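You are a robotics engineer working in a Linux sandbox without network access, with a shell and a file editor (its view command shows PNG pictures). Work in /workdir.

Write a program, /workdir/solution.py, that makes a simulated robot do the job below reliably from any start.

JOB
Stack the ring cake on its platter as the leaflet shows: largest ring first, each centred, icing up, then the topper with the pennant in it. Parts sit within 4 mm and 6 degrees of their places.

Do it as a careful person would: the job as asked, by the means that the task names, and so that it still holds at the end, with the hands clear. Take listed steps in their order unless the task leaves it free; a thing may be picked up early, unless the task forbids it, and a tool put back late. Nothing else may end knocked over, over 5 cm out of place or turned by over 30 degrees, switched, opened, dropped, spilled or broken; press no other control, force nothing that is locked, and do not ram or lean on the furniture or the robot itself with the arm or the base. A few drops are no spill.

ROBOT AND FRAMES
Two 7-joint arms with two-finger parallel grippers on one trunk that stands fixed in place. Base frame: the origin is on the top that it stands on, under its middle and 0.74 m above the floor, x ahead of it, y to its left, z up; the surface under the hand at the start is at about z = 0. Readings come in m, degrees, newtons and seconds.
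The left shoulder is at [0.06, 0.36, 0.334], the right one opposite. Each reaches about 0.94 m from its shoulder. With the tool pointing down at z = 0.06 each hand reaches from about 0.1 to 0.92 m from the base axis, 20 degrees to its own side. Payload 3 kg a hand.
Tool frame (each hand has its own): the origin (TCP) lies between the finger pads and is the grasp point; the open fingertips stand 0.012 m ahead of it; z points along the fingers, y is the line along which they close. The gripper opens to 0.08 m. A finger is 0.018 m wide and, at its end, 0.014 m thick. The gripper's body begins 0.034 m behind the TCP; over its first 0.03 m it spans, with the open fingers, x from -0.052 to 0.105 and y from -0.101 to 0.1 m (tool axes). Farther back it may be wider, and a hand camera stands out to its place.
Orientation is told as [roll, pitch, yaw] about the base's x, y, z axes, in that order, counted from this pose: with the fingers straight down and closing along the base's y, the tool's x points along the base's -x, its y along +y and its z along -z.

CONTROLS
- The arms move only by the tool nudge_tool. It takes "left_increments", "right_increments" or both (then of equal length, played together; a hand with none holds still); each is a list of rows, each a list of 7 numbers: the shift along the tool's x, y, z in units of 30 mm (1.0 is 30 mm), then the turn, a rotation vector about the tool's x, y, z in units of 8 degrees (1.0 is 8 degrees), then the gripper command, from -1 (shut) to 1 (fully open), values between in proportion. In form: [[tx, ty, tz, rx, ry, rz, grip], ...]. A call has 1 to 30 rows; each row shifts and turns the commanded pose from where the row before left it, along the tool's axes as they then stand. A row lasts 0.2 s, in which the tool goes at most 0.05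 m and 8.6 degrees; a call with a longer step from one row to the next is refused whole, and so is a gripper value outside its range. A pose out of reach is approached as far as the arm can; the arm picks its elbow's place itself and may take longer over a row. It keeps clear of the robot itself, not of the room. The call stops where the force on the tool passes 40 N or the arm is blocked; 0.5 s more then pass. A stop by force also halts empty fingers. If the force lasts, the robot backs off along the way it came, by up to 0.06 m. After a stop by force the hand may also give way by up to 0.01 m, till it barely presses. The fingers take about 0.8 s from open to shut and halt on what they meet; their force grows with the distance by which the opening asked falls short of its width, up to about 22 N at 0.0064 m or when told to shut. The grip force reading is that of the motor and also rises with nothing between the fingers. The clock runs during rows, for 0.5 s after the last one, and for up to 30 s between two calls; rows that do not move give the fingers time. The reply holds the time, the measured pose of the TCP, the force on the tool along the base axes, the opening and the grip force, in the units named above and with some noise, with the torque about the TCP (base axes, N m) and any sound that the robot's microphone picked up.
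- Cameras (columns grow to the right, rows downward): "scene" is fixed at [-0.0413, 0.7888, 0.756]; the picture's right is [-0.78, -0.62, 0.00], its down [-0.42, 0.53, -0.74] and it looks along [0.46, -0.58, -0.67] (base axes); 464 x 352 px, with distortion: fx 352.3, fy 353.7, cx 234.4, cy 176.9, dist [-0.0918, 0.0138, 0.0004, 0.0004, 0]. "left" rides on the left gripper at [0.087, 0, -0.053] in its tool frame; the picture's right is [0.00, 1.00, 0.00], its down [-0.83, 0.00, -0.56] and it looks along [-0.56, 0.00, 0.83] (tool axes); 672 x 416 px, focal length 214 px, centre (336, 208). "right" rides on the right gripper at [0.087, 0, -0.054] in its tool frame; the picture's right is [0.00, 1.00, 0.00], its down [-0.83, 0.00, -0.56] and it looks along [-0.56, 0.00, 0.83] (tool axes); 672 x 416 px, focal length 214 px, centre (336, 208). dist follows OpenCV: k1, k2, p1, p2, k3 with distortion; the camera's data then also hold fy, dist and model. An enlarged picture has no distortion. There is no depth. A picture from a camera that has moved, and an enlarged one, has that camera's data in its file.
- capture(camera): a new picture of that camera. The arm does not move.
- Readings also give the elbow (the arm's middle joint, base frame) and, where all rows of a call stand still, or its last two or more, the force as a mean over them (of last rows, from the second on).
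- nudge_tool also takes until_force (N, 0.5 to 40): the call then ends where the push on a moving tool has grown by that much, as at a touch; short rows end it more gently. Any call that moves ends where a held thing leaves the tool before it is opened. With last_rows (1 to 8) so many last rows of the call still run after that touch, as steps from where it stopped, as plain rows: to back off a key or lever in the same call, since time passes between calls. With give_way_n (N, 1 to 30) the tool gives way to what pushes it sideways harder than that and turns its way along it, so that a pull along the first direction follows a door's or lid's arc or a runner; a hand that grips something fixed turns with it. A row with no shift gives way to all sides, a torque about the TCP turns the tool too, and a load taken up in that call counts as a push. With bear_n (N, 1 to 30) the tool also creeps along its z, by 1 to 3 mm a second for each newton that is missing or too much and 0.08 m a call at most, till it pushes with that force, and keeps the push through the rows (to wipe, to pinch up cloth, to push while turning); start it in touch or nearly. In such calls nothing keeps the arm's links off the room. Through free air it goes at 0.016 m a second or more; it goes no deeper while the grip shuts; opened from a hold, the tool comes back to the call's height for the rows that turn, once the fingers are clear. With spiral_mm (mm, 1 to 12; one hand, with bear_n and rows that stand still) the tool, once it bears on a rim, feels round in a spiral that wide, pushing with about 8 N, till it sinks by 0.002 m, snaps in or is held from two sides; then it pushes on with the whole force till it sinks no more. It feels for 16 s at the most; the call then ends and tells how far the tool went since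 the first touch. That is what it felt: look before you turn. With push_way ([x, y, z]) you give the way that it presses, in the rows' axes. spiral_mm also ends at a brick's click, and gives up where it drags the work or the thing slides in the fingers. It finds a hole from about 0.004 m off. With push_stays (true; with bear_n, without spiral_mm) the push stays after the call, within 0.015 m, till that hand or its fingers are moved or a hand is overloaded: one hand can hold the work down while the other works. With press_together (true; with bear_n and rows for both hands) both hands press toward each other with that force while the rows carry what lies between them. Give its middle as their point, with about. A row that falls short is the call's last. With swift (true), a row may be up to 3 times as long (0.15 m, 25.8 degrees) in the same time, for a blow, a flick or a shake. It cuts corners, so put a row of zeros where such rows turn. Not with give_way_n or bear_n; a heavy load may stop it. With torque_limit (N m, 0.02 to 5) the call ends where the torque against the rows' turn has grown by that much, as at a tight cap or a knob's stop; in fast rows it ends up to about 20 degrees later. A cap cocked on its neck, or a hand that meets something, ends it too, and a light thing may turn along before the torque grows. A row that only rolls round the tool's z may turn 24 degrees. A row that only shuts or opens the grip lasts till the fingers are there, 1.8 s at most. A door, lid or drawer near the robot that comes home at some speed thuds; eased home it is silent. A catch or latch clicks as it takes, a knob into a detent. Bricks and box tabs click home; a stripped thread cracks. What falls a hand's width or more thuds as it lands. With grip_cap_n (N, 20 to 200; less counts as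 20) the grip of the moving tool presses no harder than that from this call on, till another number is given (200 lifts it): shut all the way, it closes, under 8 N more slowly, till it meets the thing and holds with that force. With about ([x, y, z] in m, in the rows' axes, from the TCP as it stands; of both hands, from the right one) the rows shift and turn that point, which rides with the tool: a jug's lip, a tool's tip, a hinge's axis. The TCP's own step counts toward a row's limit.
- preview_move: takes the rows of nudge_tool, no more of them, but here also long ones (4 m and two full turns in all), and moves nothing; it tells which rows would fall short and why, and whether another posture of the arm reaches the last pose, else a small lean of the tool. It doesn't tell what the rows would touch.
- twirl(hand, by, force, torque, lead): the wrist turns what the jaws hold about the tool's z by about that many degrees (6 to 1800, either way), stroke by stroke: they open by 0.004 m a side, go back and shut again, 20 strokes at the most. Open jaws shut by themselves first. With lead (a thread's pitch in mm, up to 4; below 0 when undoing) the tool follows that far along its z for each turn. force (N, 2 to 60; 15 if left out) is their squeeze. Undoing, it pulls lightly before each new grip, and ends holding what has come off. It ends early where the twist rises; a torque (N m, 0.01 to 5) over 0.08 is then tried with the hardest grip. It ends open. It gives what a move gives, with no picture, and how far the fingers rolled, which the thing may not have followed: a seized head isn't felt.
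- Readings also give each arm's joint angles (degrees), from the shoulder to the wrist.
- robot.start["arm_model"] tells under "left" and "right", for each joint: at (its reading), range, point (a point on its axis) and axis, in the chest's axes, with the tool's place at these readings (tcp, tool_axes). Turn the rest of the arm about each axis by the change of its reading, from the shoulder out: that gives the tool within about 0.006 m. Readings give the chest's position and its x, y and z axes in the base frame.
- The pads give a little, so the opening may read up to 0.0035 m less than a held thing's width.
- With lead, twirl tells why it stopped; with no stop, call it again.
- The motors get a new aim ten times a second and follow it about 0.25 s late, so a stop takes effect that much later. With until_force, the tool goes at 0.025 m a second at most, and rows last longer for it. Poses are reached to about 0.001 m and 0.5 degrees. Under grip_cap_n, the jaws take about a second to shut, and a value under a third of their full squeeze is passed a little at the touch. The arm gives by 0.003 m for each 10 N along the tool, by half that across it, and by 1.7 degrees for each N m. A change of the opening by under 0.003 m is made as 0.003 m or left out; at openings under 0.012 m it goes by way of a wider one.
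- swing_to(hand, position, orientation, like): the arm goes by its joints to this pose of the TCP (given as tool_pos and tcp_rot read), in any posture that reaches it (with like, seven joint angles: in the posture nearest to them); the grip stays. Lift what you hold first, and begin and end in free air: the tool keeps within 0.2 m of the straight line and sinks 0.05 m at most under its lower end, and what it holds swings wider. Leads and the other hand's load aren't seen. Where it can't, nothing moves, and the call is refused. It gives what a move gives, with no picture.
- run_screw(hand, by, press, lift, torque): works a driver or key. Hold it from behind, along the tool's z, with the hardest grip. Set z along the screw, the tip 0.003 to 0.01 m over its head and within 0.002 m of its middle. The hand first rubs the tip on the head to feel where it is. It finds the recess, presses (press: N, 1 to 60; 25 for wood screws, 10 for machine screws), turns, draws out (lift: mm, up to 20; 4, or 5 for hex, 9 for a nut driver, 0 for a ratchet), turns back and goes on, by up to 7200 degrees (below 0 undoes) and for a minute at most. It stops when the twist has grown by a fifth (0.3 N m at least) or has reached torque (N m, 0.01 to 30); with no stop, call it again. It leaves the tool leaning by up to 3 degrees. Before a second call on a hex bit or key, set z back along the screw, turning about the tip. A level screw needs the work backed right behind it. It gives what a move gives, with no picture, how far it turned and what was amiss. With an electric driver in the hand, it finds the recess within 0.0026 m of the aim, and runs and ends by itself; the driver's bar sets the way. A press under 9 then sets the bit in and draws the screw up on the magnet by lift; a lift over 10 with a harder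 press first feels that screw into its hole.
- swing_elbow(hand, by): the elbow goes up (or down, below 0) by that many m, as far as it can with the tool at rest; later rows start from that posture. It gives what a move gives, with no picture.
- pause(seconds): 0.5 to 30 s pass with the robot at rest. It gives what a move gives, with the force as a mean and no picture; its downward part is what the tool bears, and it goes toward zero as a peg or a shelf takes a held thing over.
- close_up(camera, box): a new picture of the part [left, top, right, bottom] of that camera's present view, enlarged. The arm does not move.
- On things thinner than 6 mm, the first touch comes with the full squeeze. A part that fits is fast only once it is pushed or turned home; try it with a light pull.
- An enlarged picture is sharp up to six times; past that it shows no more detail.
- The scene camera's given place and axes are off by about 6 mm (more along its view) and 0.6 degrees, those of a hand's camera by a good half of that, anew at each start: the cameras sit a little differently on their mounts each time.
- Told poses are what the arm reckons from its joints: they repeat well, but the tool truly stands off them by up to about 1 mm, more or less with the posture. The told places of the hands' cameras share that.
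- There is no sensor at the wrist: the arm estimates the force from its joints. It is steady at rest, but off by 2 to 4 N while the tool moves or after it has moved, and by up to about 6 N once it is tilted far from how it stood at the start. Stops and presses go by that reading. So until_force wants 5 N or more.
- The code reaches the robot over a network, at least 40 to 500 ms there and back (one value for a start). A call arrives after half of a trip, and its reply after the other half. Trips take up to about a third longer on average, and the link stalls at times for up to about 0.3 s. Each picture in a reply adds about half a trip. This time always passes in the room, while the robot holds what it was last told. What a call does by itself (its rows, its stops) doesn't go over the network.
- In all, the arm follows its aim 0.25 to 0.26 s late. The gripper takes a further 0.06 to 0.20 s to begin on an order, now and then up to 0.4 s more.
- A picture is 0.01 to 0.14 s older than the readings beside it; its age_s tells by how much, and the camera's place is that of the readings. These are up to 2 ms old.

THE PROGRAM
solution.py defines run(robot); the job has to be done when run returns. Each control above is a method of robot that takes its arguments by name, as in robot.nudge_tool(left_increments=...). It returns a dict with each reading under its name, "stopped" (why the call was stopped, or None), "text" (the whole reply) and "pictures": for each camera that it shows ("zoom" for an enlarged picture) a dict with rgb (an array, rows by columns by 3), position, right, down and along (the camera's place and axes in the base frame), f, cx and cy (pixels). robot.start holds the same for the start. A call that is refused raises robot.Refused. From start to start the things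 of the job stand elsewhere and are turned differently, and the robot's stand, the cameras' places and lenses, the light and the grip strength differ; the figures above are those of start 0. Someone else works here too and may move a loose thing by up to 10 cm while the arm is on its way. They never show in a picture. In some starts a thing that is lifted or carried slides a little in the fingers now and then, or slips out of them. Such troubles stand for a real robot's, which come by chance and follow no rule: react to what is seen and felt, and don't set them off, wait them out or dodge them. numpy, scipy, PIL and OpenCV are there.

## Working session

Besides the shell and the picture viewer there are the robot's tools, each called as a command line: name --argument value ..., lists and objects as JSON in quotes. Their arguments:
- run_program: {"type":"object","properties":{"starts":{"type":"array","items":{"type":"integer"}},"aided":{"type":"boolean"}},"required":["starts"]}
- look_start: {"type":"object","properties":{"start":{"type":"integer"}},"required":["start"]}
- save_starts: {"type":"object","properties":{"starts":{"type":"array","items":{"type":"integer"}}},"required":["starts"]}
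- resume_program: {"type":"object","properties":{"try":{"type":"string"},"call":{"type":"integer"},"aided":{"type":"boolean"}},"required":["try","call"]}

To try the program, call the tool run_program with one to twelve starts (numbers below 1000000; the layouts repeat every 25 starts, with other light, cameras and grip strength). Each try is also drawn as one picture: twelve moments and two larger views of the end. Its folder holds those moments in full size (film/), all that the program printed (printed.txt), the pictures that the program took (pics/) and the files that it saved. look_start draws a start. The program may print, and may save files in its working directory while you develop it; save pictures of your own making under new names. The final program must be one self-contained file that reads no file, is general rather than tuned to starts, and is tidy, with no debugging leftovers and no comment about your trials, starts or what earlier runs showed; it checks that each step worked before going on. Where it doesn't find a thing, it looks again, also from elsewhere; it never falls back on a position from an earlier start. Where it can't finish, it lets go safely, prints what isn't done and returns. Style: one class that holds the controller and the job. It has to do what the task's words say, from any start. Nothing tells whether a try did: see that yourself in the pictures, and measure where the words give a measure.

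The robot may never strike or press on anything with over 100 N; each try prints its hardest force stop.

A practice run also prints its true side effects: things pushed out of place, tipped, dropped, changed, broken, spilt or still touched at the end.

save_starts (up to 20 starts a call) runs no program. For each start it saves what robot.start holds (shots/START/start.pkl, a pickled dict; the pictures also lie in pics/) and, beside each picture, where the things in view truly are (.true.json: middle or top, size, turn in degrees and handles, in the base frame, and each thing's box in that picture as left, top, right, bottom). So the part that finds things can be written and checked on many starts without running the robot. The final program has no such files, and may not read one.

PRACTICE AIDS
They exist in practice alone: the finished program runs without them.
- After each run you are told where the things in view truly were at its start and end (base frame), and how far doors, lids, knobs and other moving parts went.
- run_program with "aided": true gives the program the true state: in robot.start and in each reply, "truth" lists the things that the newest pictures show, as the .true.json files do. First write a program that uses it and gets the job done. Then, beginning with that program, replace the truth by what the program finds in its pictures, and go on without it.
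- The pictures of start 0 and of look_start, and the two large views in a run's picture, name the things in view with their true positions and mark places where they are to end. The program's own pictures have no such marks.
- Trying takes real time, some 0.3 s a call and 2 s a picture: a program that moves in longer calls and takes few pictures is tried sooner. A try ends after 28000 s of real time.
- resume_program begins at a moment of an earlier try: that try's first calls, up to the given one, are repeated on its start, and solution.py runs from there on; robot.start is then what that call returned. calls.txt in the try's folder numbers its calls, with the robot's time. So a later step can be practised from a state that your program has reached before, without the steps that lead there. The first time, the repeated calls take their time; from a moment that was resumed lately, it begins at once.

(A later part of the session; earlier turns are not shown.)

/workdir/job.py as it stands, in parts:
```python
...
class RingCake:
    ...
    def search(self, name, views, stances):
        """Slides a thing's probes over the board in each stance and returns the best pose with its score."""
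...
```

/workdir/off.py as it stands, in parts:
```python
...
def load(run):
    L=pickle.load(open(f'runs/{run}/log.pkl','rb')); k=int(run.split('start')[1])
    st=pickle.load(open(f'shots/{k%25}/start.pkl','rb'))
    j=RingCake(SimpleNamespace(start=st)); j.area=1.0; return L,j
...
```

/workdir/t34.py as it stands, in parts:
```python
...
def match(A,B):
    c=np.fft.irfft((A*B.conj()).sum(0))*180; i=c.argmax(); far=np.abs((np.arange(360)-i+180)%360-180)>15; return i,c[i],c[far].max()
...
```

View /workdir/m1.png

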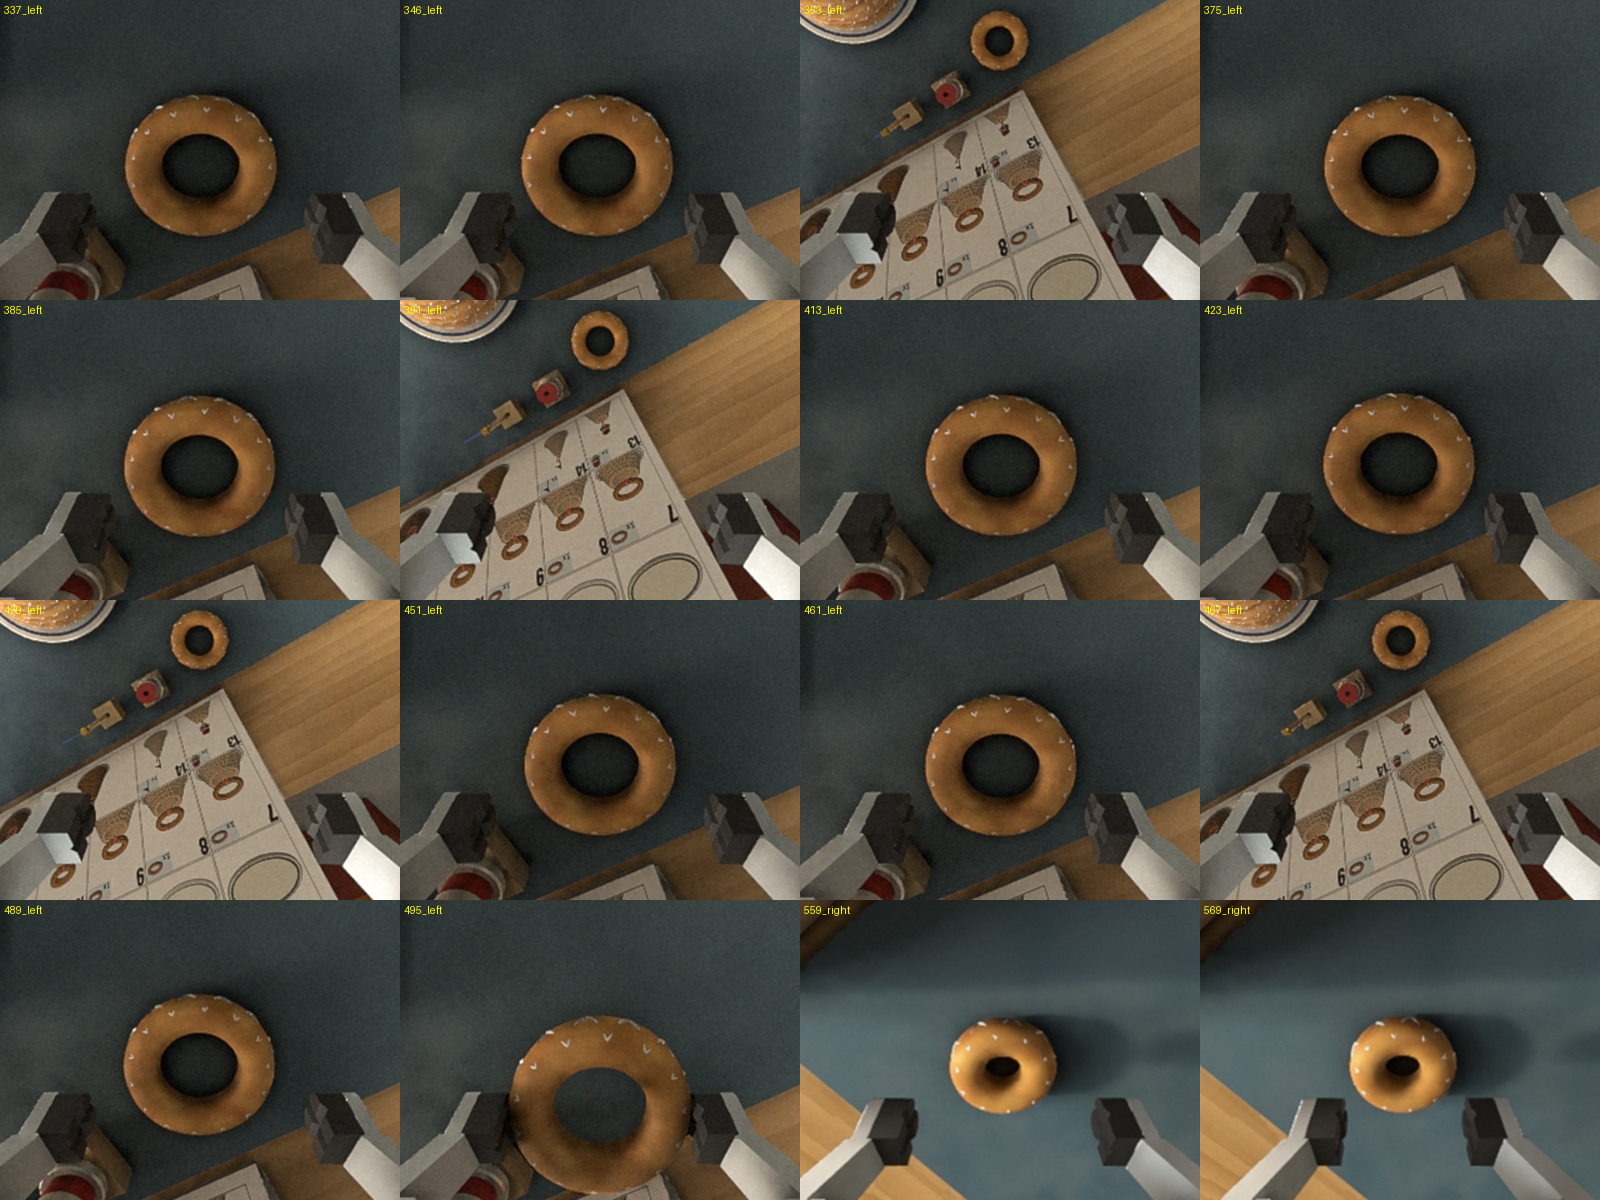

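```bash
cd /workdir; cat dev.py | head -150; cat rep.sh
```

```text
import sys,pickle,time; sys.path.insert(0,'/workdir')
from job import *
def key(t):
    k=t['name'].split()[-1]
    return k
class Spy:
    """logs every call; keeps the truth"""
    def __init__(s,robot):
        s.r=robot; s.start=robot.start; s.Refused=robot.Refused; s.log=[]; s.T={}; s.tag=''; s.held=None; s.time=0; s.last=robot.start; s.upd('start',robot.start,{})
    def upd(s,m,r,kw):
        if 'time' in r: s.time=r['time']; s.last=r
        for t in r.get('truth',[]):
            k=key(t)
            if k=='ring': k=int(round(max(t['size'])*100)*10)
            if k in s.T and k!=s.held and k not in('t-shirt',) and np.linalg.norm(np.subtract(t['centre'],s.T[k]['centre']))>.0025: print('   MOVED',k,s.T[k]['centre'],t['centre'],'tilt',t.get('tilt'),m,s.time,'L',s.last['left_tool_pos'],'R',s.last['right_tool_pos'])
            s.T[k]=t
        if r.get('stopped') or r.get('heard') or 'out of reach' in r.get('text',''): print('   !',s.time,m,str(r.get('stopped'))[:110],r.get('heard'),[l[:200] for l in r.get('text','').split('\n') if 'out of reach' in l][:1] or '')
        s.log.append(dict(m=m,hand=kw.get('camera'),tag=s.tag,r={k:v for k,v in r.items() if k not in('text','truth','pictures')},pictures=r.get('pictures'),T=dict(s.T),held=s.held,last={k:v for k,v in s.last.items() if k.startswith(('left','right','time'))}))
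    def __getattr__(s,m):
        f=getattr(s.r,m)
        def call(**kw):
            try: r=f(**kw)
            except s.Refused as e: print('   REFUSED',m,kw if m=='swing_to' else '',e); raise
            s.upd(m,r,kw); return r
        return call

def true(T,k):
    t=T[k]; c=np.array(t['centre'],float); f,tp=t['foot_top_z']
    if k in RINGS: c[2]-=.0066
    elif k=='platter': c[2]=tp
    elif k=='topper': c[2]=tp-.031
    else: c+=[0,.0185,0]; c[2]=f
    return frame(c)
mm=lambda v:','.join('%.1f'%x for x in np.asarray(v)*1000)
brief=lambda t:t and '%s tilt %s yaw %s'%(t['centre'],t['tilt'],t['yaw'])
class Dev(RingCake):
    """the real program, with a log of what it believes against the truth"""
    inject={}; count=None; rng=None; lifted=False
    def err(s,k,pose):
        if k not in s.robot.T: return '?'
        if s.robot.T[k]['tilt']>8 or pose[2,2]<.99: return 'FALLEN mid %s tilt %.0f head %.0f | %s'%(place_points(pose,np.array({'topper':[0,0,.0105],'pennant':[0,-.0185,.0425]}.get(k,[0,0,.0065]))).round(3).tolist(),np.degrees(np.arccos(min(1,pose[2,2]))),np.degrees(np.arctan2(pose[1,2],pose[0,2])),brief(s.robot.T[k]))
        return mm((pose-true(s.robot.T,k))[:3,3])
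    def look(s,hand,point=None,zoom=1.0):
        s.robot.tag=' '.join([sys._getframe(2 if sys._getframe(1).f_code.co_name in('<listcomp>','look_down') else 1).f_code.co_name,str(getattr(s,'now',''))]); v=super().look(hand,point,zoom); s.robot.log[-1]['state']=dict(things=dict(s.things),stack=list(s.stack),held=dict(s.held),mount=dict(s.mount),board=s.board,fixtures=s.fixtures,opening=dict(s.opening),working=set(s.working)); s.robot.tag=''; return v
    def nudge(s,h,rows,**o):
        if s.count is not None and s.held[h] and 'until_force' not in o:
            if s.count<len(rows):
                rows=[list(r) for r in rows[:s.count+1]]+[[0.]*7]; s.count=None; g=rows[0][6]
                for r in rows[-2:]: r[6]=min(1,g+.5)
                super().nudge(h,rows); print('   INJECT',s.held[h][0],s.readings[h+'_tool_pos'],'call',len(s.robot.log)-1); super().nudge(h,[[0.]*6+[g]]*2); return 'the held thing left the tool'
            s.count-=len(rows)
        return super().nudge(h,rows,**o)
    def pick(s,h,name,grip):
        s.count=None; ok=super().pick(h,name,grip)
        if ok and s.inject.get(name,0)>s.rng.random(): s.count=int(s.rng.integers(0,17)); s.inject={**s.inject,name:s.inject[name]/4}
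        return ok
    def fit(s,*a,**k):
        r=super().fit(*a,**k); s.share=r[1]; s.best=max(getattr(s,'best',0),min(r[1].values())); return r
    def survey(s):
        ok=super().survey(); print('survey',ok,s.board.round(3).tolist(),s.robot.time,' '.join('%s:%s'%(k,s.err(k,p)) for k,p in s.things.items())); return ok
    def enlarge(s,view,name):
        v,p=super().enlarge(view,name); w=s.sample(v,place_points(p,circle(mid_radius(name)+.0048,.0115,720))[None])@WARM; print('   ZOOM',name,'%.2f'%s.share[name],s.err(name,p),'icing %.2f'%np.mean(w<.7*np.nanmedian(w))); return v,p
    def hole_is_clear(s,view,name,pose):
        radii = np.r_[mid_radius(name), (name / 2000 - RING_WALL) * np.linspace(0.3, 0.85, 8)]; g=np.exp(s.sample(view,np.stack([place_points(pose, circle(radius, RING_HEIGHT / 2, 90)) for radius in radii])))@WARM
        ok=super().hole_is_clear(view,name,pose); print('   HOLE',name,'%.2f'%(np.nanpercentile(g[1:],92)/np.nanmedian(g[0])),'' if ok else 'FAIL'); return ok
    def browning(s,name,upper):
        r=super().browning(name,upper); s.sp=getattr(s,'sp',[])[-1:]+[r]; return r
    def find_turn(s,name):
        super().find_turn(name); yaw=lambda k:np.degrees(np.arctan2(s.things[k][1,0],s.things[k][0,0])); T=s.robot.T
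        if any(x is None for x in s.sp): print('   TURN',name,'FAIL',[x is None for x in s.sp]); return
        m=180*np.fft.irfft(np.sum(s.sp[1]*s.sp[0].conj(),0),360); i=m.argmax(); far=np.abs((np.arange(360)-i+180)%360-180)>15; mir=180*np.fft.irfft(np.sum(s.sp[1]*s.sp[0],0),360)
        print('   TURN',name,'%.2f/%.2f mirror %.2f'%(m[i],m[far].max(),mir.max()),'rel %.0f'%(yaw(name)-yaw(name+10)),'true',T[name]['yaw']-T[name+10]['yaw'],'err %.0f'%((yaw(name)-yaw(name+10)-T[name]['yaw']+T[name+10]['yaw']+180)%360-180))
    def plan_detour(s,name): return s.plan(name,True)
    def plan(s,name,detour=False):
        s.now=name; r=super().plan_detour(name) if detour else super().plan(name)
        f=lambda T:(T[:3,3].round(3).tolist(),round(np.degrees(np.arctan2(-T[0,1],T[1,1]))),round(np.degrees(np.arccos(min(1,-T[2,2])))))
        print('DETOUR' if detour else 'PLAN',name,r and (r[0],f(s.things[name]@r[1]),f(r[2])),s.robot.time,len(s.robot.log)-1); return r
    def see(s,view,name,*a):
        s.best=0; ok=super().see(view,name,*a); print('   see',name,'%.2f'%s.best,s.err(name,s.things[name]),'' if ok else 'FAIL'); return ok
    def spot(s,name,views,ways=None):
        s.best=0; ok=super().spot(name,views,ways)
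        if len(views)<4 or not ok: print('   SPOT',name,ok,'%.2f'%s.best,s.err(name,s.things[name]) if ok else brief(s.robot.T.get(name)),len(s.robot.log)-1)
        return ok
    def take_hold(s,h,name):
        s.robot.held=name; ok=super().take_hold(h,name); print('   grip',round(s.opening[h],4),s.readings[h+'_gripper_width'],s.readings[h+'_gripper_force'],'z',s.readings[h+'_tool_pos'][2],'' if ok else 'FAIL'); return ok
    def let_go(s,h,name):
        s.count=None; super().let_go(h,name); s.robot.held=None
    def lower(s,h,path,step=.002):
        r=super().lower(h,path,step)
        if r>.0005: print('   SHORT',mm([r]),s.readings[h+'_wrist_force'])
        return r
    def see_held(s,h):
        s.best=0; name,old=s.held[h]; r=super().see_held(h)
        print('   held',name,'%.2f'%s.best,'UNSEEN %s'%brief(s.robot.T.get(name)) if r is None else 'd %s err %s tilt %.1f/%s'%(mm(s.tool(h)[:3,:3]@(r-old)[:3,3]),s.err(name,s.tool(h)@r),np.degrees(np.arccos(min(1,(s.tool(h)@r)[2,2]))),s.robot.T[name]['tilt']),s.readings[h+'_gripper_width'],s.readings[h+'_gripper_force']); return r
    def check_hold(s,h):
        name=s.held[h][0]; ok=super().check_hold(h)
        if not ok: print('   LOST',name,s.readings[h+'_tool_pos'],s.robot.time)
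        return ok
    def sight_pennant(s,h,g):
        s.best=0; r=super().sight_pennant(h,g); print('   sight %.2f'%s.best,'FAIL' if r is None else (mm(r[:3,3]-place_points(s.things['topper'],.031*UP)),np.degrees(r[:2,2]).round(1).tolist(),s.err('topper',s.things['topper']))); return r
    def plan_sweep(s,name):
        r=super().plan_sweep(name); print('SWEEP',name,r and (r[0],r[1][:3,3].round(3).tolist(),r[2].round(3).tolist(),r[1][:3,2].round(2).tolist()),len(s.robot.log)-1); return r
    skip=()
    def attempt(s,name):
        if name not in s.skip: super().attempt(name)
    def check(s,name):
        if name in s.skip: s.skip.remove(name); return True
        ok=super().check(name); T=s.robot.T; print('   check',name,'' if ok else 'FAIL',name in s.things and mm((s.things[name]-s.seat(name))[:3,3]),'true',mm((true(T,name)-true(T,'platter'))[:3,3]),T[name]['tilt'],s.robot.time); return ok
def resumed(spy,cases):
    import os,crop; here=os.getcwd(); os.chdir('/workdir')
    for run,i,name in cases:
        if abs(crop.LOG(run)[i]['last']['time']-spy.start['time'])<2: break
    else: print('NO CASE',spy.start['time'])
    L,j0,v=crop.restore(run,i); os.chdir(here); j=Dev.__new__(Dev); j.__dict__.update(j0.__dict__); j.robot=spy; spy.T={**L[i]['T'],**spy.T}
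    j.readings={**L[i]['last'],**spy.start}; spy.last=j.readings; j.aim={h:j.tool(h) for h in HANDS}; j.hand=v.hand; j.skip=list(PARTS[:PARTS.index(name)])
    j.home=dict(next(e for e in L if 'state' in e and e['tag'].startswith('pick'))['state']['things']); j.survey=lambda:(j.check(name),True)[1]; return j
def run(robot,inject={},cases=None):
    sys.stdout=open('out.txt','w',buffering=1); spy=Spy(robot); j=resumed(spy,cases) if cases else Dev(spy); j.inject=inject; j.rng=np.random.default_rng(1 if cases else int(np.asarray(robot.start['pictures']['scene']['rgb']).sum()))
    try: j.run()
    except Exception:
        import traceback; traceback.print_exc(file=sys.stdout)
    finally:
        try: spy.capture(camera='scene')
        except Exception: pass
        print('END',' '.join('%s:%s'%(k,','.join('%.0f'%x for x in (true(spy.T,k)-true(spy.T,'platter'))[:2,3]*1000)+('/%d'%spy.T[k]['tilt'] if spy.T[k]['tilt']>2 else '')) for k in PARTS if k in spy.T),spy.time)
        pickle.dump(spy.log,open('log.pkl','wb'))
for d in runs/$1_start*; do echo "== $d $(grep -E '^END' $d/out.txt | cut -c5-)"; grep -E "FAIL|LOST|INJECT|UNSEEN|DETOUR|SWEEP|SPOT|REFUSED|Not in|Error|would|blocked|None [0-9]" $d/out.txt | grep -v "^   !.*\(left the tool\|as was asked\)" | cut -c1-${2:-130} | head -${3:-10}; grep -E "^   held" $d/out.txt | awk '$4=="d"{split($5,a,","); if (a[3]<-2.5||a[1]*a[1]+a[2]*a[2]>6) print}' | cut -c1-80; done
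```

```bash
cd /workdir; printf 'import sys; sys.path.insert(0,"/workdir")\nimport dev\ndef run(robot): dev.run(robot,{})\n' > solution.py
```

```text
(no output)
```

run_program --starts '[220,219]' --aided true

```text
start 220: the program ran to its end; ended at 736 s after 449 calls; force stops 0; side effects: none; picture: runs/053_start220/film.png
truly, at the start (base frame, m): almond cake ring middle [0.44, -0.205, 0.012], turned -90.0 degrees; almond cake ring middle [0.445, -0.025, 0.012], turned -90.0 degrees; almond cake ring middle [0.45, 0.495, 0.012], turned -90.0 degrees; almond cake ring middle [0.285, 0.055, 0.012], turned -90.0 degrees; almond cake ring middle [0.31, 0.435, 0.012], turned -90.0 degrees; almond cake ring middle [0.295, -0.09, 0.012], turned -90.0 degrees; almond cake ring middle [0.29, -0.225, 0.012], turned -90.0 degrees; almond cake ring middle [0.47, 0.12, 0.012], turned -90.0 degrees; almond cake ring middle [0.465, 0.36, 0.012], turned -90.0 degrees; almond cake ring middle [0.33, 0.548, 0.012], turned -90.0 degrees; almond cake ring middle [0.44, -0.205, 0.012], turned -90.0 degrees; striped cake topper middle [0.485, 0.275, 0.029], turned -90.0 degrees; cake pennant middle [0.485, 0.19, 0.046], turned -90.0 degrees; ring cake leaflet middle [0.63, 0.145, 0.133], turned -90.0 degrees; cake platter middle [0.3, 0.25, 0.015], turned -90.0 degrees; pastry board middle [0.36, 0.145, 0.013], turned -90.0 degrees
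truly, at the end (base frame, m): almond cake ring middle [0.298, 0.25, 0.032], turned 10.0 degrees; almond cake ring middle [0.299, 0.25, 0.045], turned -65.0 degrees; almond cake ring middle [0.299, 0.25, 0.058], turned -140.0 degrees; almond cake ring middle [0.299, 0.251, 0.071], turned -95.0 degrees; almond cake ring middle [0.3, 0.25, 0.084], turned -140.0 degrees; almond cake ring middle [0.3, 0.249, 0.097], turned -65.0 degrees; almond cake ring middle [0.298, 0.249, 0.11], turned -80.0 degrees; almond cake ring middle [0.298, 0.25, 0.123], turned -66.0 degrees; almond cake ring middle [0.3, 0.25, 0.136], turned -111.0 degrees; almond cake ring middle [0.3, 0.25, 0.149], turned -157.0 degrees; almond cake ring middle [0.299, 0.251, 0.162], turned -55.0 degrees; striped cake topper middle [0.3, 0.251, 0.178], turned -86.0 degrees; cake pennant middle [0.3, 0.231, 0.215], turned -89.0 degrees

start 219: the program ran to its end; ended at 593 s after 433 calls; force stops 0; side effects: none; picture: runs/053_start219/film.png
truly, at the start (base frame, m): almond cake ring middle [0.44, -0.205, 0.012], turned -90.0 degrees; almond cake ring middle [0.445, -0.025, 0.012], turned -90.0 degrees; almond cake ring middle [0.45, 0.495, 0.012], turned -90.0 degrees; almond cake ring middle [0.285, 0.055, 0.012], turned -90.0 degrees; almond cake ring middle [0.31, 0.435, 0.012], turned -90.0 degrees; almond cake ring middle [0.295, -0.09, 0.012], turned -90.0 degrees; almond cake ring middle [0.29, -0.225, 0.012], turned -90.0 degrees; almond cake ring middle [0.47, 0.12, 0.012], turned -90.0 degrees; almond cake ring middle [0.465, 0.36, 0.012], turned -90.0 degrees; almond cake ring middle [0.33, 0.548, 0.012], turned -90.0 degrees; almond cake ring middle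 [0.44, -0.205, 0.012], turned -90.0 degrees; striped cake topper middle [0.485, 0.275, 0.029], turned -90.0 degrees; cake pennant middle [0.485, 0.19, 0.046], turned -90.0 degrees; ring cake leaflet middle [0.63, 0.145, 0.133], turned -90.0 degrees; cake platter middle [0.3, 0.25, 0.015], turned -90.0 degrees; pastry board middle [0.36, 0.145, 0.013], turned -90.0 degrees
truly, at the end (base frame, m): almond cake ring middle [0.299, 0.251, 0.032], turned 10.0 degrees; almond cake ring middle [0.299, 0.25, 0.045], turned -65.0 degrees; almond cake ring middle [0.3, 0.25, 0.058], turned -140.0 degrees; almond cake ring middle [0.299, 0.25, 0.071], turned -95.0 degrees; almond cake ring middle [0.3, 0.25, 0.084], turned -140.0 degrees; almond cake ring middle [0.299, 0.251, 0.097], turned -65.0 degrees; almond cake ring middle [0.299, 0.251, 0.11], turned -79.0 degrees; almond cake ring middle [0.299, 0.251, 0.123], turned -66.0 degrees; almond cake ring middle [0.3, 0.25, 0.136], turned -111.0 degrees; almond cake ring middle [0.299, 0.25, 0.149], turned -157.0 degrees; almond cake ring middle [0.299, 0.25, 0.162], turned -81.0 degrees; striped cake topper middle [0.299, 0.25, 0.178], turned -83.0 degrees; cake pennant middle [0.3, 0.23, 0.215], turned -89.0 degrees
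```

```bash
cd /workdir; cp job.py solution.py; bash rep.sh 053 160 30; grep -E "^   grip" runs/053_start220/out.txt | tr '\n' ';'; echo; grep -E "^   grip" runs/053_start219/out.txt | tr '\n' ';'
```

```text
== runs/053_start219 150:-1,1 140:-1,0 130:0,0 120:-1,0 110:0,0 100:-1,1 90:-1,1 80:-1,1 70:0,0 60:-1,0 50:-1,0 topper:-1,0 pennant:0,-2/3 592.5
== runs/053_start220 150:-2,0 140:-1,0 130:-1,0 120:-1,1 110:0,0 100:0,-1 90:-2,-1 80:-2,0 70:0,0 60:0,0 50:-1,1 topper:0,1 pennant:0,-1 735.8
   see 120 0.03 -55.9,-37.9,-0.4 FAIL
   TURN 120 FAIL [False, True]
   see 120 0.03 -55.9,-37.9,-0.4 FAIL
   SPOT 120 True 1.00 -0.4,-0.4,-0.4 136
   check 120 FAIL 39.6,-158.0,-59.0 true 40.0,-157.0,-19.6 0 237.3
   grip 0.08 0.0777 0.1 z 0.0184 ;   grip 0.0769 0.0747 0.0 z 0.0189 ;   grip 0.0702 0.0686 0.1 z 0.0214 ;   grip 0.06 0.058 0.1 z 0.0185 ;   grip 0.0497 0.0481 0.1 z 0.022 ;   grip 0.0394 0.0374 0.0 z 0.0188 ;   grip 0.029 0.0269 0.1 z 0.0206 ;   grip 0.0183 0.0165 0.0 z 0.018 ;   grip 0.065 0.0666 2.9 z 0.0206 ;   grip 0.055 0.0554 1.7 z 0.0202 ;   grip 0.045 0.0452 1.4 z 0.0186 ;   grip 0.017 0.0227 21.8 z 0.0379 ;   grip 0.0 0.006 21.9 z 0.0748 ;
   grip 0.08 0.0783 0.1 z 0.0185 ;   grip 0.0769 0.0754 0.1 z 0.0185 ;   grip 0.0702 0.0687 0.0 z 0.0216 ;   grip 0.06 0.0589 0.1 z 0.0184 ;   grip 0.0497 0.0473 0.2 z 0.0212 ;   grip 0.0394 0.0374 0.0 z 0.0189 ;   grip 0.029 0.0264 0.0 z 0.0204 ;   grip 0.0183 0.0165 0.1 z 0.0183 ;   grip 0.065 0.0655 1.2 z 0.02 ;   grip 0.055 0.0554 1.7 z 0.0203 ;   grip 0.045 0.0455 2.0 z 0.0197 ;   grip 0.017 0.0223 22.1 z 0.0377 ;   grip 0.0 0.0058 21.6 z 0.0752 ;
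```

```bash
cd /workdir; ls runs/*/log.pkl | sed 's/runs.//; s/.log.pkl//' | tr '\n' ' '; echo; cat > t45.py <<'E'
import glob,re,sys
rows=[]
for f in sorted(glob.glob('runs/0[345]*/out.txt')):
    L=open(f).read().split('\n')
    for i,l in enumerate(L):
        m=re.match(r"   grip (0\.0[456]5) (\S+) (\S+) z (\S+) ?(\w*)",l)
        if not m: continue
        nxt=' | '.join(x.strip()[:70] for x in L[i+1:i+5])
        h=re.search(r"held (\d+) ([\d.]+) (UNSEEN|d)",' '.join(L[i+1:i+4]))
        hl=next((x for x in L[i+1:i+4] if x.startswith('   held')),'')
        lost=any('LOST' in x for x in L[i+1:i+5])
        rows.append((m[1],float(m[3]),float(m[2]),f[5:-8],lost,m[5],hl.split()[-2:] if hl else '', float(m[4])))
import numpy as np
for k in('0.065','0.055','0.045'):
    R=sorted(r for r in rows if r[0]==k); F=np.array([r[1] for r in R])
    print(k,len(R),'force pct',np.percentile(F,[0,5,25,50,75,95,100]))
    for r in R:
        if r[4] or r[5] or r[1]<1.15: print('   ',r[1:])
E
python3 t45.py
```

```text
006_start0 009_start0 009_start1 009_start2 009_start3 009_start4 009_start5 009_start6 009_start7 009_start8 009_start9 011_start0 011_start1 011_start10 011_start3 011_start5 011_start6 011_start7 011_start8 012_start0 012_start3 012_start5 013_start1 013_start5 015_start0 015_start3 015_start5 015_start8 016_start1 016_start2 016_start4 016_start7 017_start10 017_start11 017_start12 017_start13 017_start14 017_start6 017_start7 017_start9 031_start15 031_start16 031_start17 031_start18 031_start19 031_start20 031_start21 031_start22 033_start21 034_start20 035_start21 037_start21 038_start19 039_start16 039_start17 039_start23 039_start24 039_start26 039_start27 043_start28 043_start31 043_start32 043_start35 043_start40 043_start44 043_start52 043_start59 047_start26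 047_start32 047_start40 047_start52 048_start16 048_start28 048_start40 048_start59 049_start15 049_start31 049_start40 049_start44 050_start57 050_start58 050_start61 050_start62 050_start63 050_start64 053_start219 053_start220 
0.065 46 force pct [0.9 1.2 1.3 1.6 2.2 6.8 9.2]
    (0.9, 0.0655, '043_start59', False, '', ['0.0655', '1.5'], 0.0208)
    (1.1, 0.0653, '043_start32', False, '', ['0.0653', '1.2'], 0.0198)
    (1.2, 0.0651, '050_start61', True, '', ['0.0651', '1.3'], 0.0204)
    (1.3, 0.0642, '050_start57', True, '', ['0.0642', '1.7'], 0.0196)
    (1.7, 0.0636, '039_start27', True, '', ['0.0636', '1.5'], 0.0203)
    (1.8, 0.0653, '039_start23', True, '', ['0.065', '1.0'], 0.0204)
    (2.0, 0.0653, '050_start62', True, '', ['0.0653', '1.4'], 0.0206)
    (2.4, 0.0637, '039_start24', True, '', ['0.0637', '1.9'], 0.0205)
    (9.0, 0.0597, '039_start17', True, '', ['0.0651', '0.1'], 0.02)
    (9.2, 0.0601, '039_start17', True, '', ['0.0651', '1.2'], 0.0202)
0.055 62 force pct [0.    0.1   1.125 1.5   1.9   2.895 8.5  ]
    (0.0, 0.0554, '043_start32', False, 'FAIL', '', 0.1552)
    (0.0, 0.0554, '043_start32', False, 'FAIL', '', 0.1553)
    (0.0, 0.0554, '043_start32', False, 'FAIL', '', 0.1556)
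    (0.1, 0.0554, '043_start32', False, 'FAIL', '', 0.1548)
    (0.1, 0.0554, '043_start32', False, 'FAIL', '', 0.1555)
    (0.1, 0.0554, '043_start32', False, 'FAIL', '', 0.1555)
    (0.1, 0.0554, '043_start32', False, 'FAIL', '', 0.1555)
    (0.1, 0.0554, '043_start32', False, 'FAIL', '', 0.1557)
    (0.2, 0.0554, '043_start32', False, 'FAIL', '', 0.1556)
    (1.0, 0.0554, '043_start32', False, '', ['0.0554', '1.9'], 0.0203)
    (1.0, 0.0555, '050_start61', True, '', ['0.0555', '1.3'], 0.0204)
    (1.1, 0.0549, '050_start58', False, '', ['0.0549', '1.4'], 0.0202)
    (1.1, 0.0554, '039_start17', False, '', ['0.0554', '1.5'], 0.0199)
    (1.1, 0.0555, '049_start31', False, '', ['0.0555', '1.6'], 0.0206)
    (1.1, 0.0555, '050_start61', True, '', ['0.0555', '1.6'], 0.0201)
    (1.1, 0.0558, '031_start21', False, '', ['0.0547', '1.9'], 0.0199)
    (1.4, 0.0554, '039_start23', True, '', ['0.0554', '1.1'], 0.0206)
    (1.5, 0.0554, '050_start62', True, '', ['0.0554', '1.6'], 0.0204)
    (1.5, 0.0555, '039_start27', True, '', ['0.0555', '2.1'], 0.0203)
    (1.7, 0.0553, '050_start58', True, '', ['0.0553', '1.6'], 0.0207)
    (1.8, 0.0553, '039_start16', True, '', ['0.0553', '2.1'], 0.0204)
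    (1.9, 0.0554, '050_start63', True, '', ['0.0554', '2.2'], 0.02)
    (2.9, 0.056, '047_start52', True, '', ['0.0546', '0.1'], 0.0206)
    (4.3, 0.0532, '050_start58', True, '', ['0.056', '0.1'], 0.0202)
    (8.5, 0.0491, '039_start17', True, '', ['0.0554', '0.1'], 0.0204)
0.045 47 force pct [ 1.2   1.33  1.7   2.    2.45  3.44 16.4 ]
    (1.7, 0.0446, '039_start23', True, '', ['0.0446', '1.3'], 0.0187)
    (2.0, 0.0444, '039_start27', True, '', ['0.0444', '2.1'], 0.0185)
    (2.3, 0.045, '039_start16', True, '', ['0.045', '2.5'], 0.0182)
    (2.8, 0.046, '043_start28', True, '', ['0.0464', '4.5'], 0.0188)
    (3.0, 0.0454, '039_start26', True, '', ['0.0454', '3.5'], 0.0185)
    (3.1, 0.0433, '050_start57', True, '', ['0.0437', '4.7'], 0.02)
    (9.5, 0.0398, '039_start17', True, '', ['0.0449', '0.0'], 0.0186)
```

```bash
cd /workdir; cat > t46.py <<'E'
import pickle,sys,numpy as np
for run in sys.argv[1:]:
    L=pickle.load(open(f'runs/{run}/log.pkl','rb')); print('==',run); prev=None; n=0
    for i,e in enumerate(L):
        k=e['held']
        if k in(70,60,50):
            if prev!=k: n=0; print(); print(' ',k,i,end=': ')
            if n<6 and e['m'] not in('capture','close_up'):
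                r=e['last']; h=min(('left','right'),key=lambda h:r[h+'_tool_pos'][2])
                print('[%.1fs z%.0f w%.1f f%.1f%s]'%(r['time'],1e3*r[h+'_tool_pos'][2],1e3*r[h+'_gripper_width'],r[h+'_gripper_force'],' STOP' if e['r'].get('stopped') else ''),end=' '); n+=1
        prev=k
    print()
E
python3 t46.py 053_start220 053_start219 039_start17 047_start52 050_start58 050_start57 043_start28
```

```text
== 053_start220

  70 316: [522.9s z21 w63.2 f2.5 STOP] [524.7s z21 w65.9 f0.3] [526.5s z21 w66.6 f2.9] [528.2s z51 w64.4 f1.2] [531.9s z158 w64.4 f1.1] [534.6s z148 w64.4 f1.2] 
  60 349: [570.0s z20 w49.8 f9.8 STOP] [571.4s z20 w55.4 f1.7] [573.1s z51 w55.3 f1.6] [577.6s z172 w55.3 f1.2] [580.3s z161 w55.3 f1.1] [582.0s z161 w78.3 f0.1] 
  50 383: [624.2s z19 w39.5 f8.3 STOP] [626.0s z19 w45.2 f1.4] [627.6s z48 w45.2 f1.7] [633.3s z182 w45.2 f1.5] [635.9s z172 w45.5 f1.5] [637.6s z172 w68.5 f0.0] 
== 053_start219

  70 298: [413.1s z20 w65.8 f1.6] [414.1s z20 w65.5 f1.2] [415.6s z50 w65.5 f2.0] [419.0s z157 w65.5 f1.5] [421.1s z146 w65.5 f1.4] [422.4s z146 w79.5 f0.0] 
  60 330: [450.2s z20 w55.7 f2.2] [451.2s z20 w55.4 f1.7] [452.7s z50 w55.4 f1.7] [456.6s z170 w55.4 f1.6] [458.7s z160 w55.4 f1.3] [460.1s z160 w78.3 f0.1] 
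  50 364: [496.8s z20 w45.8 f2.4] [497.9s z20 w45.5 f2.0] [499.3s z50 w45.5 f1.3] [504.7s z183 w45.5 f1.5] [506.7s z173 w45.5 f1.2] [508.2s z173 w67.6 f0.0] 
== 039_start17

  70 220: [370.9s z20 w59.7 f9.0 STOP] [373.0s z51 w65.1 f0.1] [374.2s z51 w65.1 f0.0] [375.5s z51 w65.1 f0.0] [376.7s z51 w65.1 f0.1] [378.5s z51 w80.0 f0.1] 
  70 244: [403.1s z20 w60.1 f9.2 STOP] [404.6s z51 w65.1 f1.2] [408.8s z158 w80.0 f0.0] [410.2s z158 w65.1 f0.1] [411.4s z158 w65.1 f0.1] [412.7s z158 w65.1 f0.0] 
  60 273: [442.9s z20 w49.1 f8.5 STOP] [445.0s z51 w55.4 f0.1] [446.2s z51 w55.4 f0.0] [447.5s z51 w55.4 f0.1] [448.7s z51 w55.4 f0.1] [450.7s z51 w78.4 f0.0] 
  60 297: [477.5s z20 w53.8 f2.1 STOP] [479.0s z50 w53.4 f1.9] [482.1s z136 w74.5 f0.1] [483.6s z136 w54.6 f0.0] [484.9s z136 w54.6 f0.1] [486.1s z136 w54.6 f0.1] 
  60 330: [522.1s z20 w55.4 f1.1] [523.6s z50 w55.4 f1.2 STOP] [524.8s z50 w55.4 f1.5] [528.2s z171 w55.4 f1.3] [530.6s z160 w55.4 f1.2] [532.2s z160 w78.4 f0.1] 
  50 353: [558.4s z19 w39.8 f9.5 STOP] [560.4s z48 w44.9 f0.0] [561.7s z48 w44.9 f0.1] [562.9s z48 w44.9 f0.1] [564.2s z48 w44.9 f0.0] [566.2s z48 w67.9 f0.1] 
  50 377: [592.2s z18 w45.6 f2.1] [593.8s z48 w45.2 f1.6] [599.7s z182 w45.6 f1.3] [602.1s z172 w45.6 f2.0] [603.5s z172 w67.5 f0.0] [605.0s z212 w67.5 f0.2] 
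== 047_start52

  70 220: [391.9s z20 w65.8 f3.0 STOP] [393.1s z20 w65.5 f1.3] [394.8s z51 w65.1 f1.3] [398.5s z159 w65.1 f0.7] [401.1s z148 w65.1 f0.5] [402.6s z148 w80.1 f0.0] 
  60 251: [434.6s z20 w48.3 f10.1 STOP] [436.5s z21 w56.0 f2.9] [437.5s z31 w48.3 f10.3 STOP] [438.9s z51 w54.6 f0.2] [440.2s z51 w54.6 f0.1] [441.6s z51 w54.6 f0.1] 
  60 287: [483.6s z21 w54.9 f1.1 STOP] [484.9s z21 w54.9 f1.4] [486.5s z51 w54.9 f0.8] [491.2s z172 w54.9 f1.3] [493.8s z161 w54.9 f1.1] [495.4s z161 w78.0 f0.0] 
  50 320: [536.5s z20 w45.1 f1.3 STOP] [537.7s z20 w44.8 f1.5] [539.3s z50 w44.8 f1.7] [545.4s z184 w44.8 f1.3] [547.9s z173 w44.8 f1.3] [549.6s z173 w67.9 f0.0] 
== 050_start58

  70 319: [438.9s z20 w62.6 f4.0 STOP] [440.5s z20 w65.5 f0.0] [442.0s z20 w64.4 f1.8] [443.4s z50 w64.4 f1.3] [446.8s z158 w64.4 f1.6] [448.8s z147 w64.4 f2.3] 
  60 352: [477.3s z20 w52.5 f3.7 STOP] [479.1s z20 w53.2 f4.3] [480.5s z51 w56.0 f0.2] [481.7s z51 w56.0 f0.0] [482.8s z51 w56.0 f0.1] [483.9s z51 w56.0 f0.1] 
  60 388: [518.0s z21 w48.3 f11.8 STOP] [519.0s z21 w55.3 f1.7] [520.5s z51 w55.3 f1.6] [524.8s z172 w55.6 f0.0] [526.2s z172 w55.6 f0.1] [527.3s z172 w55.6 f0.0] 
  60 437: [568.8s z20 w47.9 f9.7 STOP] [569.8s z20 w54.9 f1.1] [571.2s z50 w54.9 f1.4] [574.7s z171 w54.9 f0.9] [576.7s z160 w54.9 f0.9] [577.9s z160 w78.0 f0.1] 
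  50 471: [612.4s z20 w38.5 f13.5 STOP] [613.9s z20 w44.1 f1.7] [615.3s z50 w44.1 f0.9] [620.9s z183 w44.1 f1.4] [623.0s z173 w44.1 f0.7] [624.4s z173 w68.3 f0.1] 
  50 493: [640.4s z169 w43.7 f1.8 STOP] [641.4s z169 w43.7 f2.0] [642.8s z198 w43.7 f1.9] [644.4s z183 w43.7 f1.9] [646.5s z172 w43.7 f2.2] [648.1s z172 w67.9 f0.0] 
== 050_start57

  70 299: [476.9s z20 w62.7 f2.1 STOP] [478.6s z20 w65.4 f0.0] [479.8s z20 w64.2 f1.3] [481.4s z50 w64.2 f1.7] [484.9s z166 w80.2 f0.0] [486.4s z166 w65.0 f0.1] 
  70 330: [518.8s z145 w63.1 f2.0 STOP] [520.5s z145 w62.3 f1.8] [522.2s z145 w64.6 f2.0] [523.9s z175 w64.6 f2.1] [527.6s z50 w64.6 f1.8] [531.6s z22 w64.6 f1.5] 
  70 366: [570.1s z20 w63.1 f2.4 STOP] [571.8s z20 w65.0 f0.1] [573.5s z20 w65.4 f2.8] [575.1s z50 w65.7 f3.4] [578.9s z158 w65.4 f2.5] [581.4s z148 w65.0 f1.2 STOP] 
  60 400: [615.5s z20 w54.0 f2.4 STOP] [616.7s z20 w54.0 f2.2] [618.3s z50 w54.0 f2.0] [623.1s z171 w54.0 f2.1] [625.6s z161 w54.0 f2.4] [627.2s z161 w78.3 f0.0] 
  50 434: [667.4s z20 w43.7 f3.5 STOP] [668.6s z20 w43.3 f3.1] [670.2s z50 w43.7 f4.7] [674.4s z108 w64.6 f0.1] [676.0s z107 w44.5 f0.0] [677.3s z107 w44.5 f0.1] 
  50 479: [727.3s z19 w45.2 f1.7 STOP] [728.5s z19 w45.2 f1.8] [730.1s z48 w45.2 f2.4] [733.8s z183 w45.2 f2.7] [736.3s z172 w45.2 f1.8] [737.9s z172 w68.0 f0.0] 
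== 043_start28

  70 209: [310.1s z20 w65.4 f0.9] [311.1s z20 w65.3 f1.4] [312.5s z50 w65.3 f0.9] [315.8s z158 w65.3 f1.4] [317.7s z147 w65.3 f1.1] [318.8s z147 w80.0 f0.1] 
  60 230: [335.7s z20 w55.4 f1.5] [336.6s z20 w56.0 f3.0] [338.0s z50 w55.4 f1.4] [341.9s z171 w55.4 f1.5] [343.8s z160 w55.4 f1.6] [345.4s z160 w78.4 f0.0] 
  50 253: [367.2s z19 w38.4 f11.0 STOP] [368.2s z19 w46.0 f2.8] [369.5s z49 w46.4 f4.5] [371.8s z48 w45.1 f0.1 STOP] [372.9s z48 w45.1 f0.0] [374.0s z48 w45.1 f0.0] 
  50 286: [405.2s z19 w45.9 f2.8] [406.2s z19 w46.0 f2.8] [407.6s z48 w46.0 f3.1] [411.9s z183 w46.1 f3.8] [413.8s z173 w46.1 f3.4] [415.1s z173 w68.0 f0.1] 
```

```bash
cd /workdir; grep -A12 "^PLAN 70" runs/053_start220/out.txt | cut -c1-260; grep -A12 "^PLAN 60" runs/047_start52/out.txt | cut -c1-260 | head -14; grep -rhi "dent" --include=*.txt runs | sort | uniq -c | head; ls runs | sed 's/_start.*//' | uniq -c | tr '\n' ' '; wc -l exp*.py; cat exp3.py | head -60
```

```text
PLAN 70 ('left', ([0.467, 0.358, 0.021], -29, 18), ([0.3, 0.249, 0.145], -50, 18)) 498.3 305
   see 70 1.00 -0.2,0.1,-0.4 
   see 70 0.98 0.1,0.3,-0.4 
   ! 522.9 nudge_tool stopped in row 2 (left hand): the held thing left the tool; the commanded pose is now the measured one None 
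   grip 0.065 0.0666 2.9 z 0.0206 
   held 70 0.90 d 0.0,0.0,0.0 err 0.3,-0.0,-0.1 tilt 0.1/0 0.0644 1.2
   see platter 0.99 0.1,0.2,0.0 
   see platter 0.97 -0.1,0.8,0.0 
   see 70 1.00 0.3,0.9,-0.4 
   ZOOM 70 1.00 0.2,1.0,0.4 icing 0.17
   HOLE 70 0.16 
   check 70  0.3,0.1,0.0 true 0.0,0.0,104.4 0 542.7
   see 70 1.00 0.1,0.7,-0.4 
PLAN 60 ('left', ([0.333, 0.549, 0.021], 31, 18), ([0.303, 0.249, 0.158], -15, 18)) 420.1 242
   see 60 1.00 -0.0,-0.2,-0.4 
   see 60 1.00 0.1,-0.1,-0.4 
   ! 434.6 nudge_tool stopped in row 2 (left hand): the held thing left the tool; the commanded pose is now the measured one None 
   grip 0.055 0.056 2.9 z 0.0206 
   ! 437.5 nudge_tool stopped in row 2 (left hand): the held thing left the tool; the commanded pose is now the measured one None 
   held 60 0.86 UNSEEN [0.33, 0.548, 0.012] tilt 0 yaw -90.0 0.0546 0.1
   LOST 60 [0.3319, 0.5491, 0.0906] 446.7
   SPOT 60 True 1.00 0.5,-0.2,-0.4 264
   check 60 FAIL 29.8,298.3,-137.0 true 30.0,298.0,-19.6 0 451.2
   see platter 0.95 0.5,-0.5,0.0 
   see 70 1.00 0.4,-0.0,-0.4 
   check 70  0.8,-0.5,0.0 true 1.0,-1.0,104.4 0 457.6
--
      1 003       1 004       1 005       1 006       3 007       3 008      10 009       2 010       8 011       3 012       2 013       1 014       4 015       4 016       8 017       1 018       1 019       1 020       1 021       1 022       1 023       1 024       1 025       1 026       1 027       6 028       3 029       3 030       8 031       4 032       1 033       1 034       1 035       1 036       1 037       1 038       6 039       1 042       8 043       4 044       5 045       1 046       4 047       4 048       4 049       6 050      10 051      12 052       2 053    69 exp.py
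   64 exp2.py
   32 exp3.py
   15 exp4.py
   57 exp5.py
  237 total
import sys,time,pickle,os,collections; sys.path.insert(0,'/workdir')
from exp import *
def run(robot,N=66):
    for slot,K in enumerate([50,50,60]):
        try: os.mkdir(f'/workdir/slots/{slot}'); break
        except FileExistsError: pass
    out=open('exp.txt','w',buffering=1); rng=np.random.default_rng(slot); j=RingCake(robot); j.robot=s=S(robot); F=collections.defaultdict(list); C=collections.Counter()
    y0=s.T[150]['centre'][1]+.35; j.fixtures=np.array([[.535+z/2,y0+y,z,0] for y in np.arange(-0.225,0.23,0.015) for z in np.arange(0,0.27,0.015)])
    j.travel('right',frame([.42,-.1,.28],facing(0,22))); j.look('right'); j.travel('left',frame([.42,.34,.28],facing(0,22))); j.look('left')
    def sync(): j.things={k:true(s.T,k) for k in (*PARTS,'platter') if k in s.T}
    sync(); h=None; nudge=j.nudge; log=[]
    def spy(h,rows,**o):
        r=nudge(h,rows,**o); log.append((j.readings[h+'_gripper_width'],j.readings[h+'_gripper_force'],round((s.T[K]['centre'][2]-j.tool(h)[2,3])*1000),'STOP' if r else '')); return r
    j.nudge=spy
    for n in range(N):
        sync()
        if min(s.T[K]['tilt'],180-s.T[K]['tilt'])>6: print('tilted',s.T[K]); break
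        if h is None or np.linalg.norm((j.things[K]-P)[:3,3])>.004:
            p=j.plan(K)
            if not p: print('no plan'); break
            h,g,_=p; P=j.things[K]; j.opening[h]=j.grip_plan(K)[0]; j.travel(h,raised(g,.04)); sync()
            if np.linalg.norm((j.things[K]-P)[:3,3])>.004: continue
        g0=frame((j.things[K]-P)[:3,3])@g; sq=[2.5,3.5,4.5][n%3]+(K==60)*.7; j.move(h,[g0],step=.01); log.clear()
        j.opening[h]=w=(K-sq)/1000; j.nudge(h,[[0.]*6+[w/.04-1]])
        far=frame(g[:3,3]+[-.03,-.08*SIDE[h],.05],g[:3,:3]); c=g[:3,3]; end=frame(c,turn(rng.uniform(-.25,.25)*UP))@frame(-c)@raised(g,.002)
        for path,step in(([raised(g0,.03)],.012),([far,raised(g,.05),far,raised(g,.03)],.028),([end],.008)):
            if log[-1][2]>-20: any(j.move(h,path,step=step,**({'until_force':6} if step<.01 else {})) for _ in range(4))
        L=list(log); j.set_opening(h,j.grip_plan(K)[0]); j.move(h,[raised(g,.02)],settle=0)
        C[sq]+=sum(x[3]=='STOP' for x in L); F[sq]+=[x[1] for x in L]; F['sink%s'%sq].append(L[0][2]-min(x[2] for x in L))
        print(n,sq,L,s.T[K]['yaw'],file=out)
        if min(x[0] for x in L)<w-.002 or min(x[2] for x in L)<L[0][2]-4: print(n,sq,L)
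    print(K,dict(C),{k:np.percentile(v,[0,10,50,90,100]).round(1).tolist() for k,v in F.items()})
```

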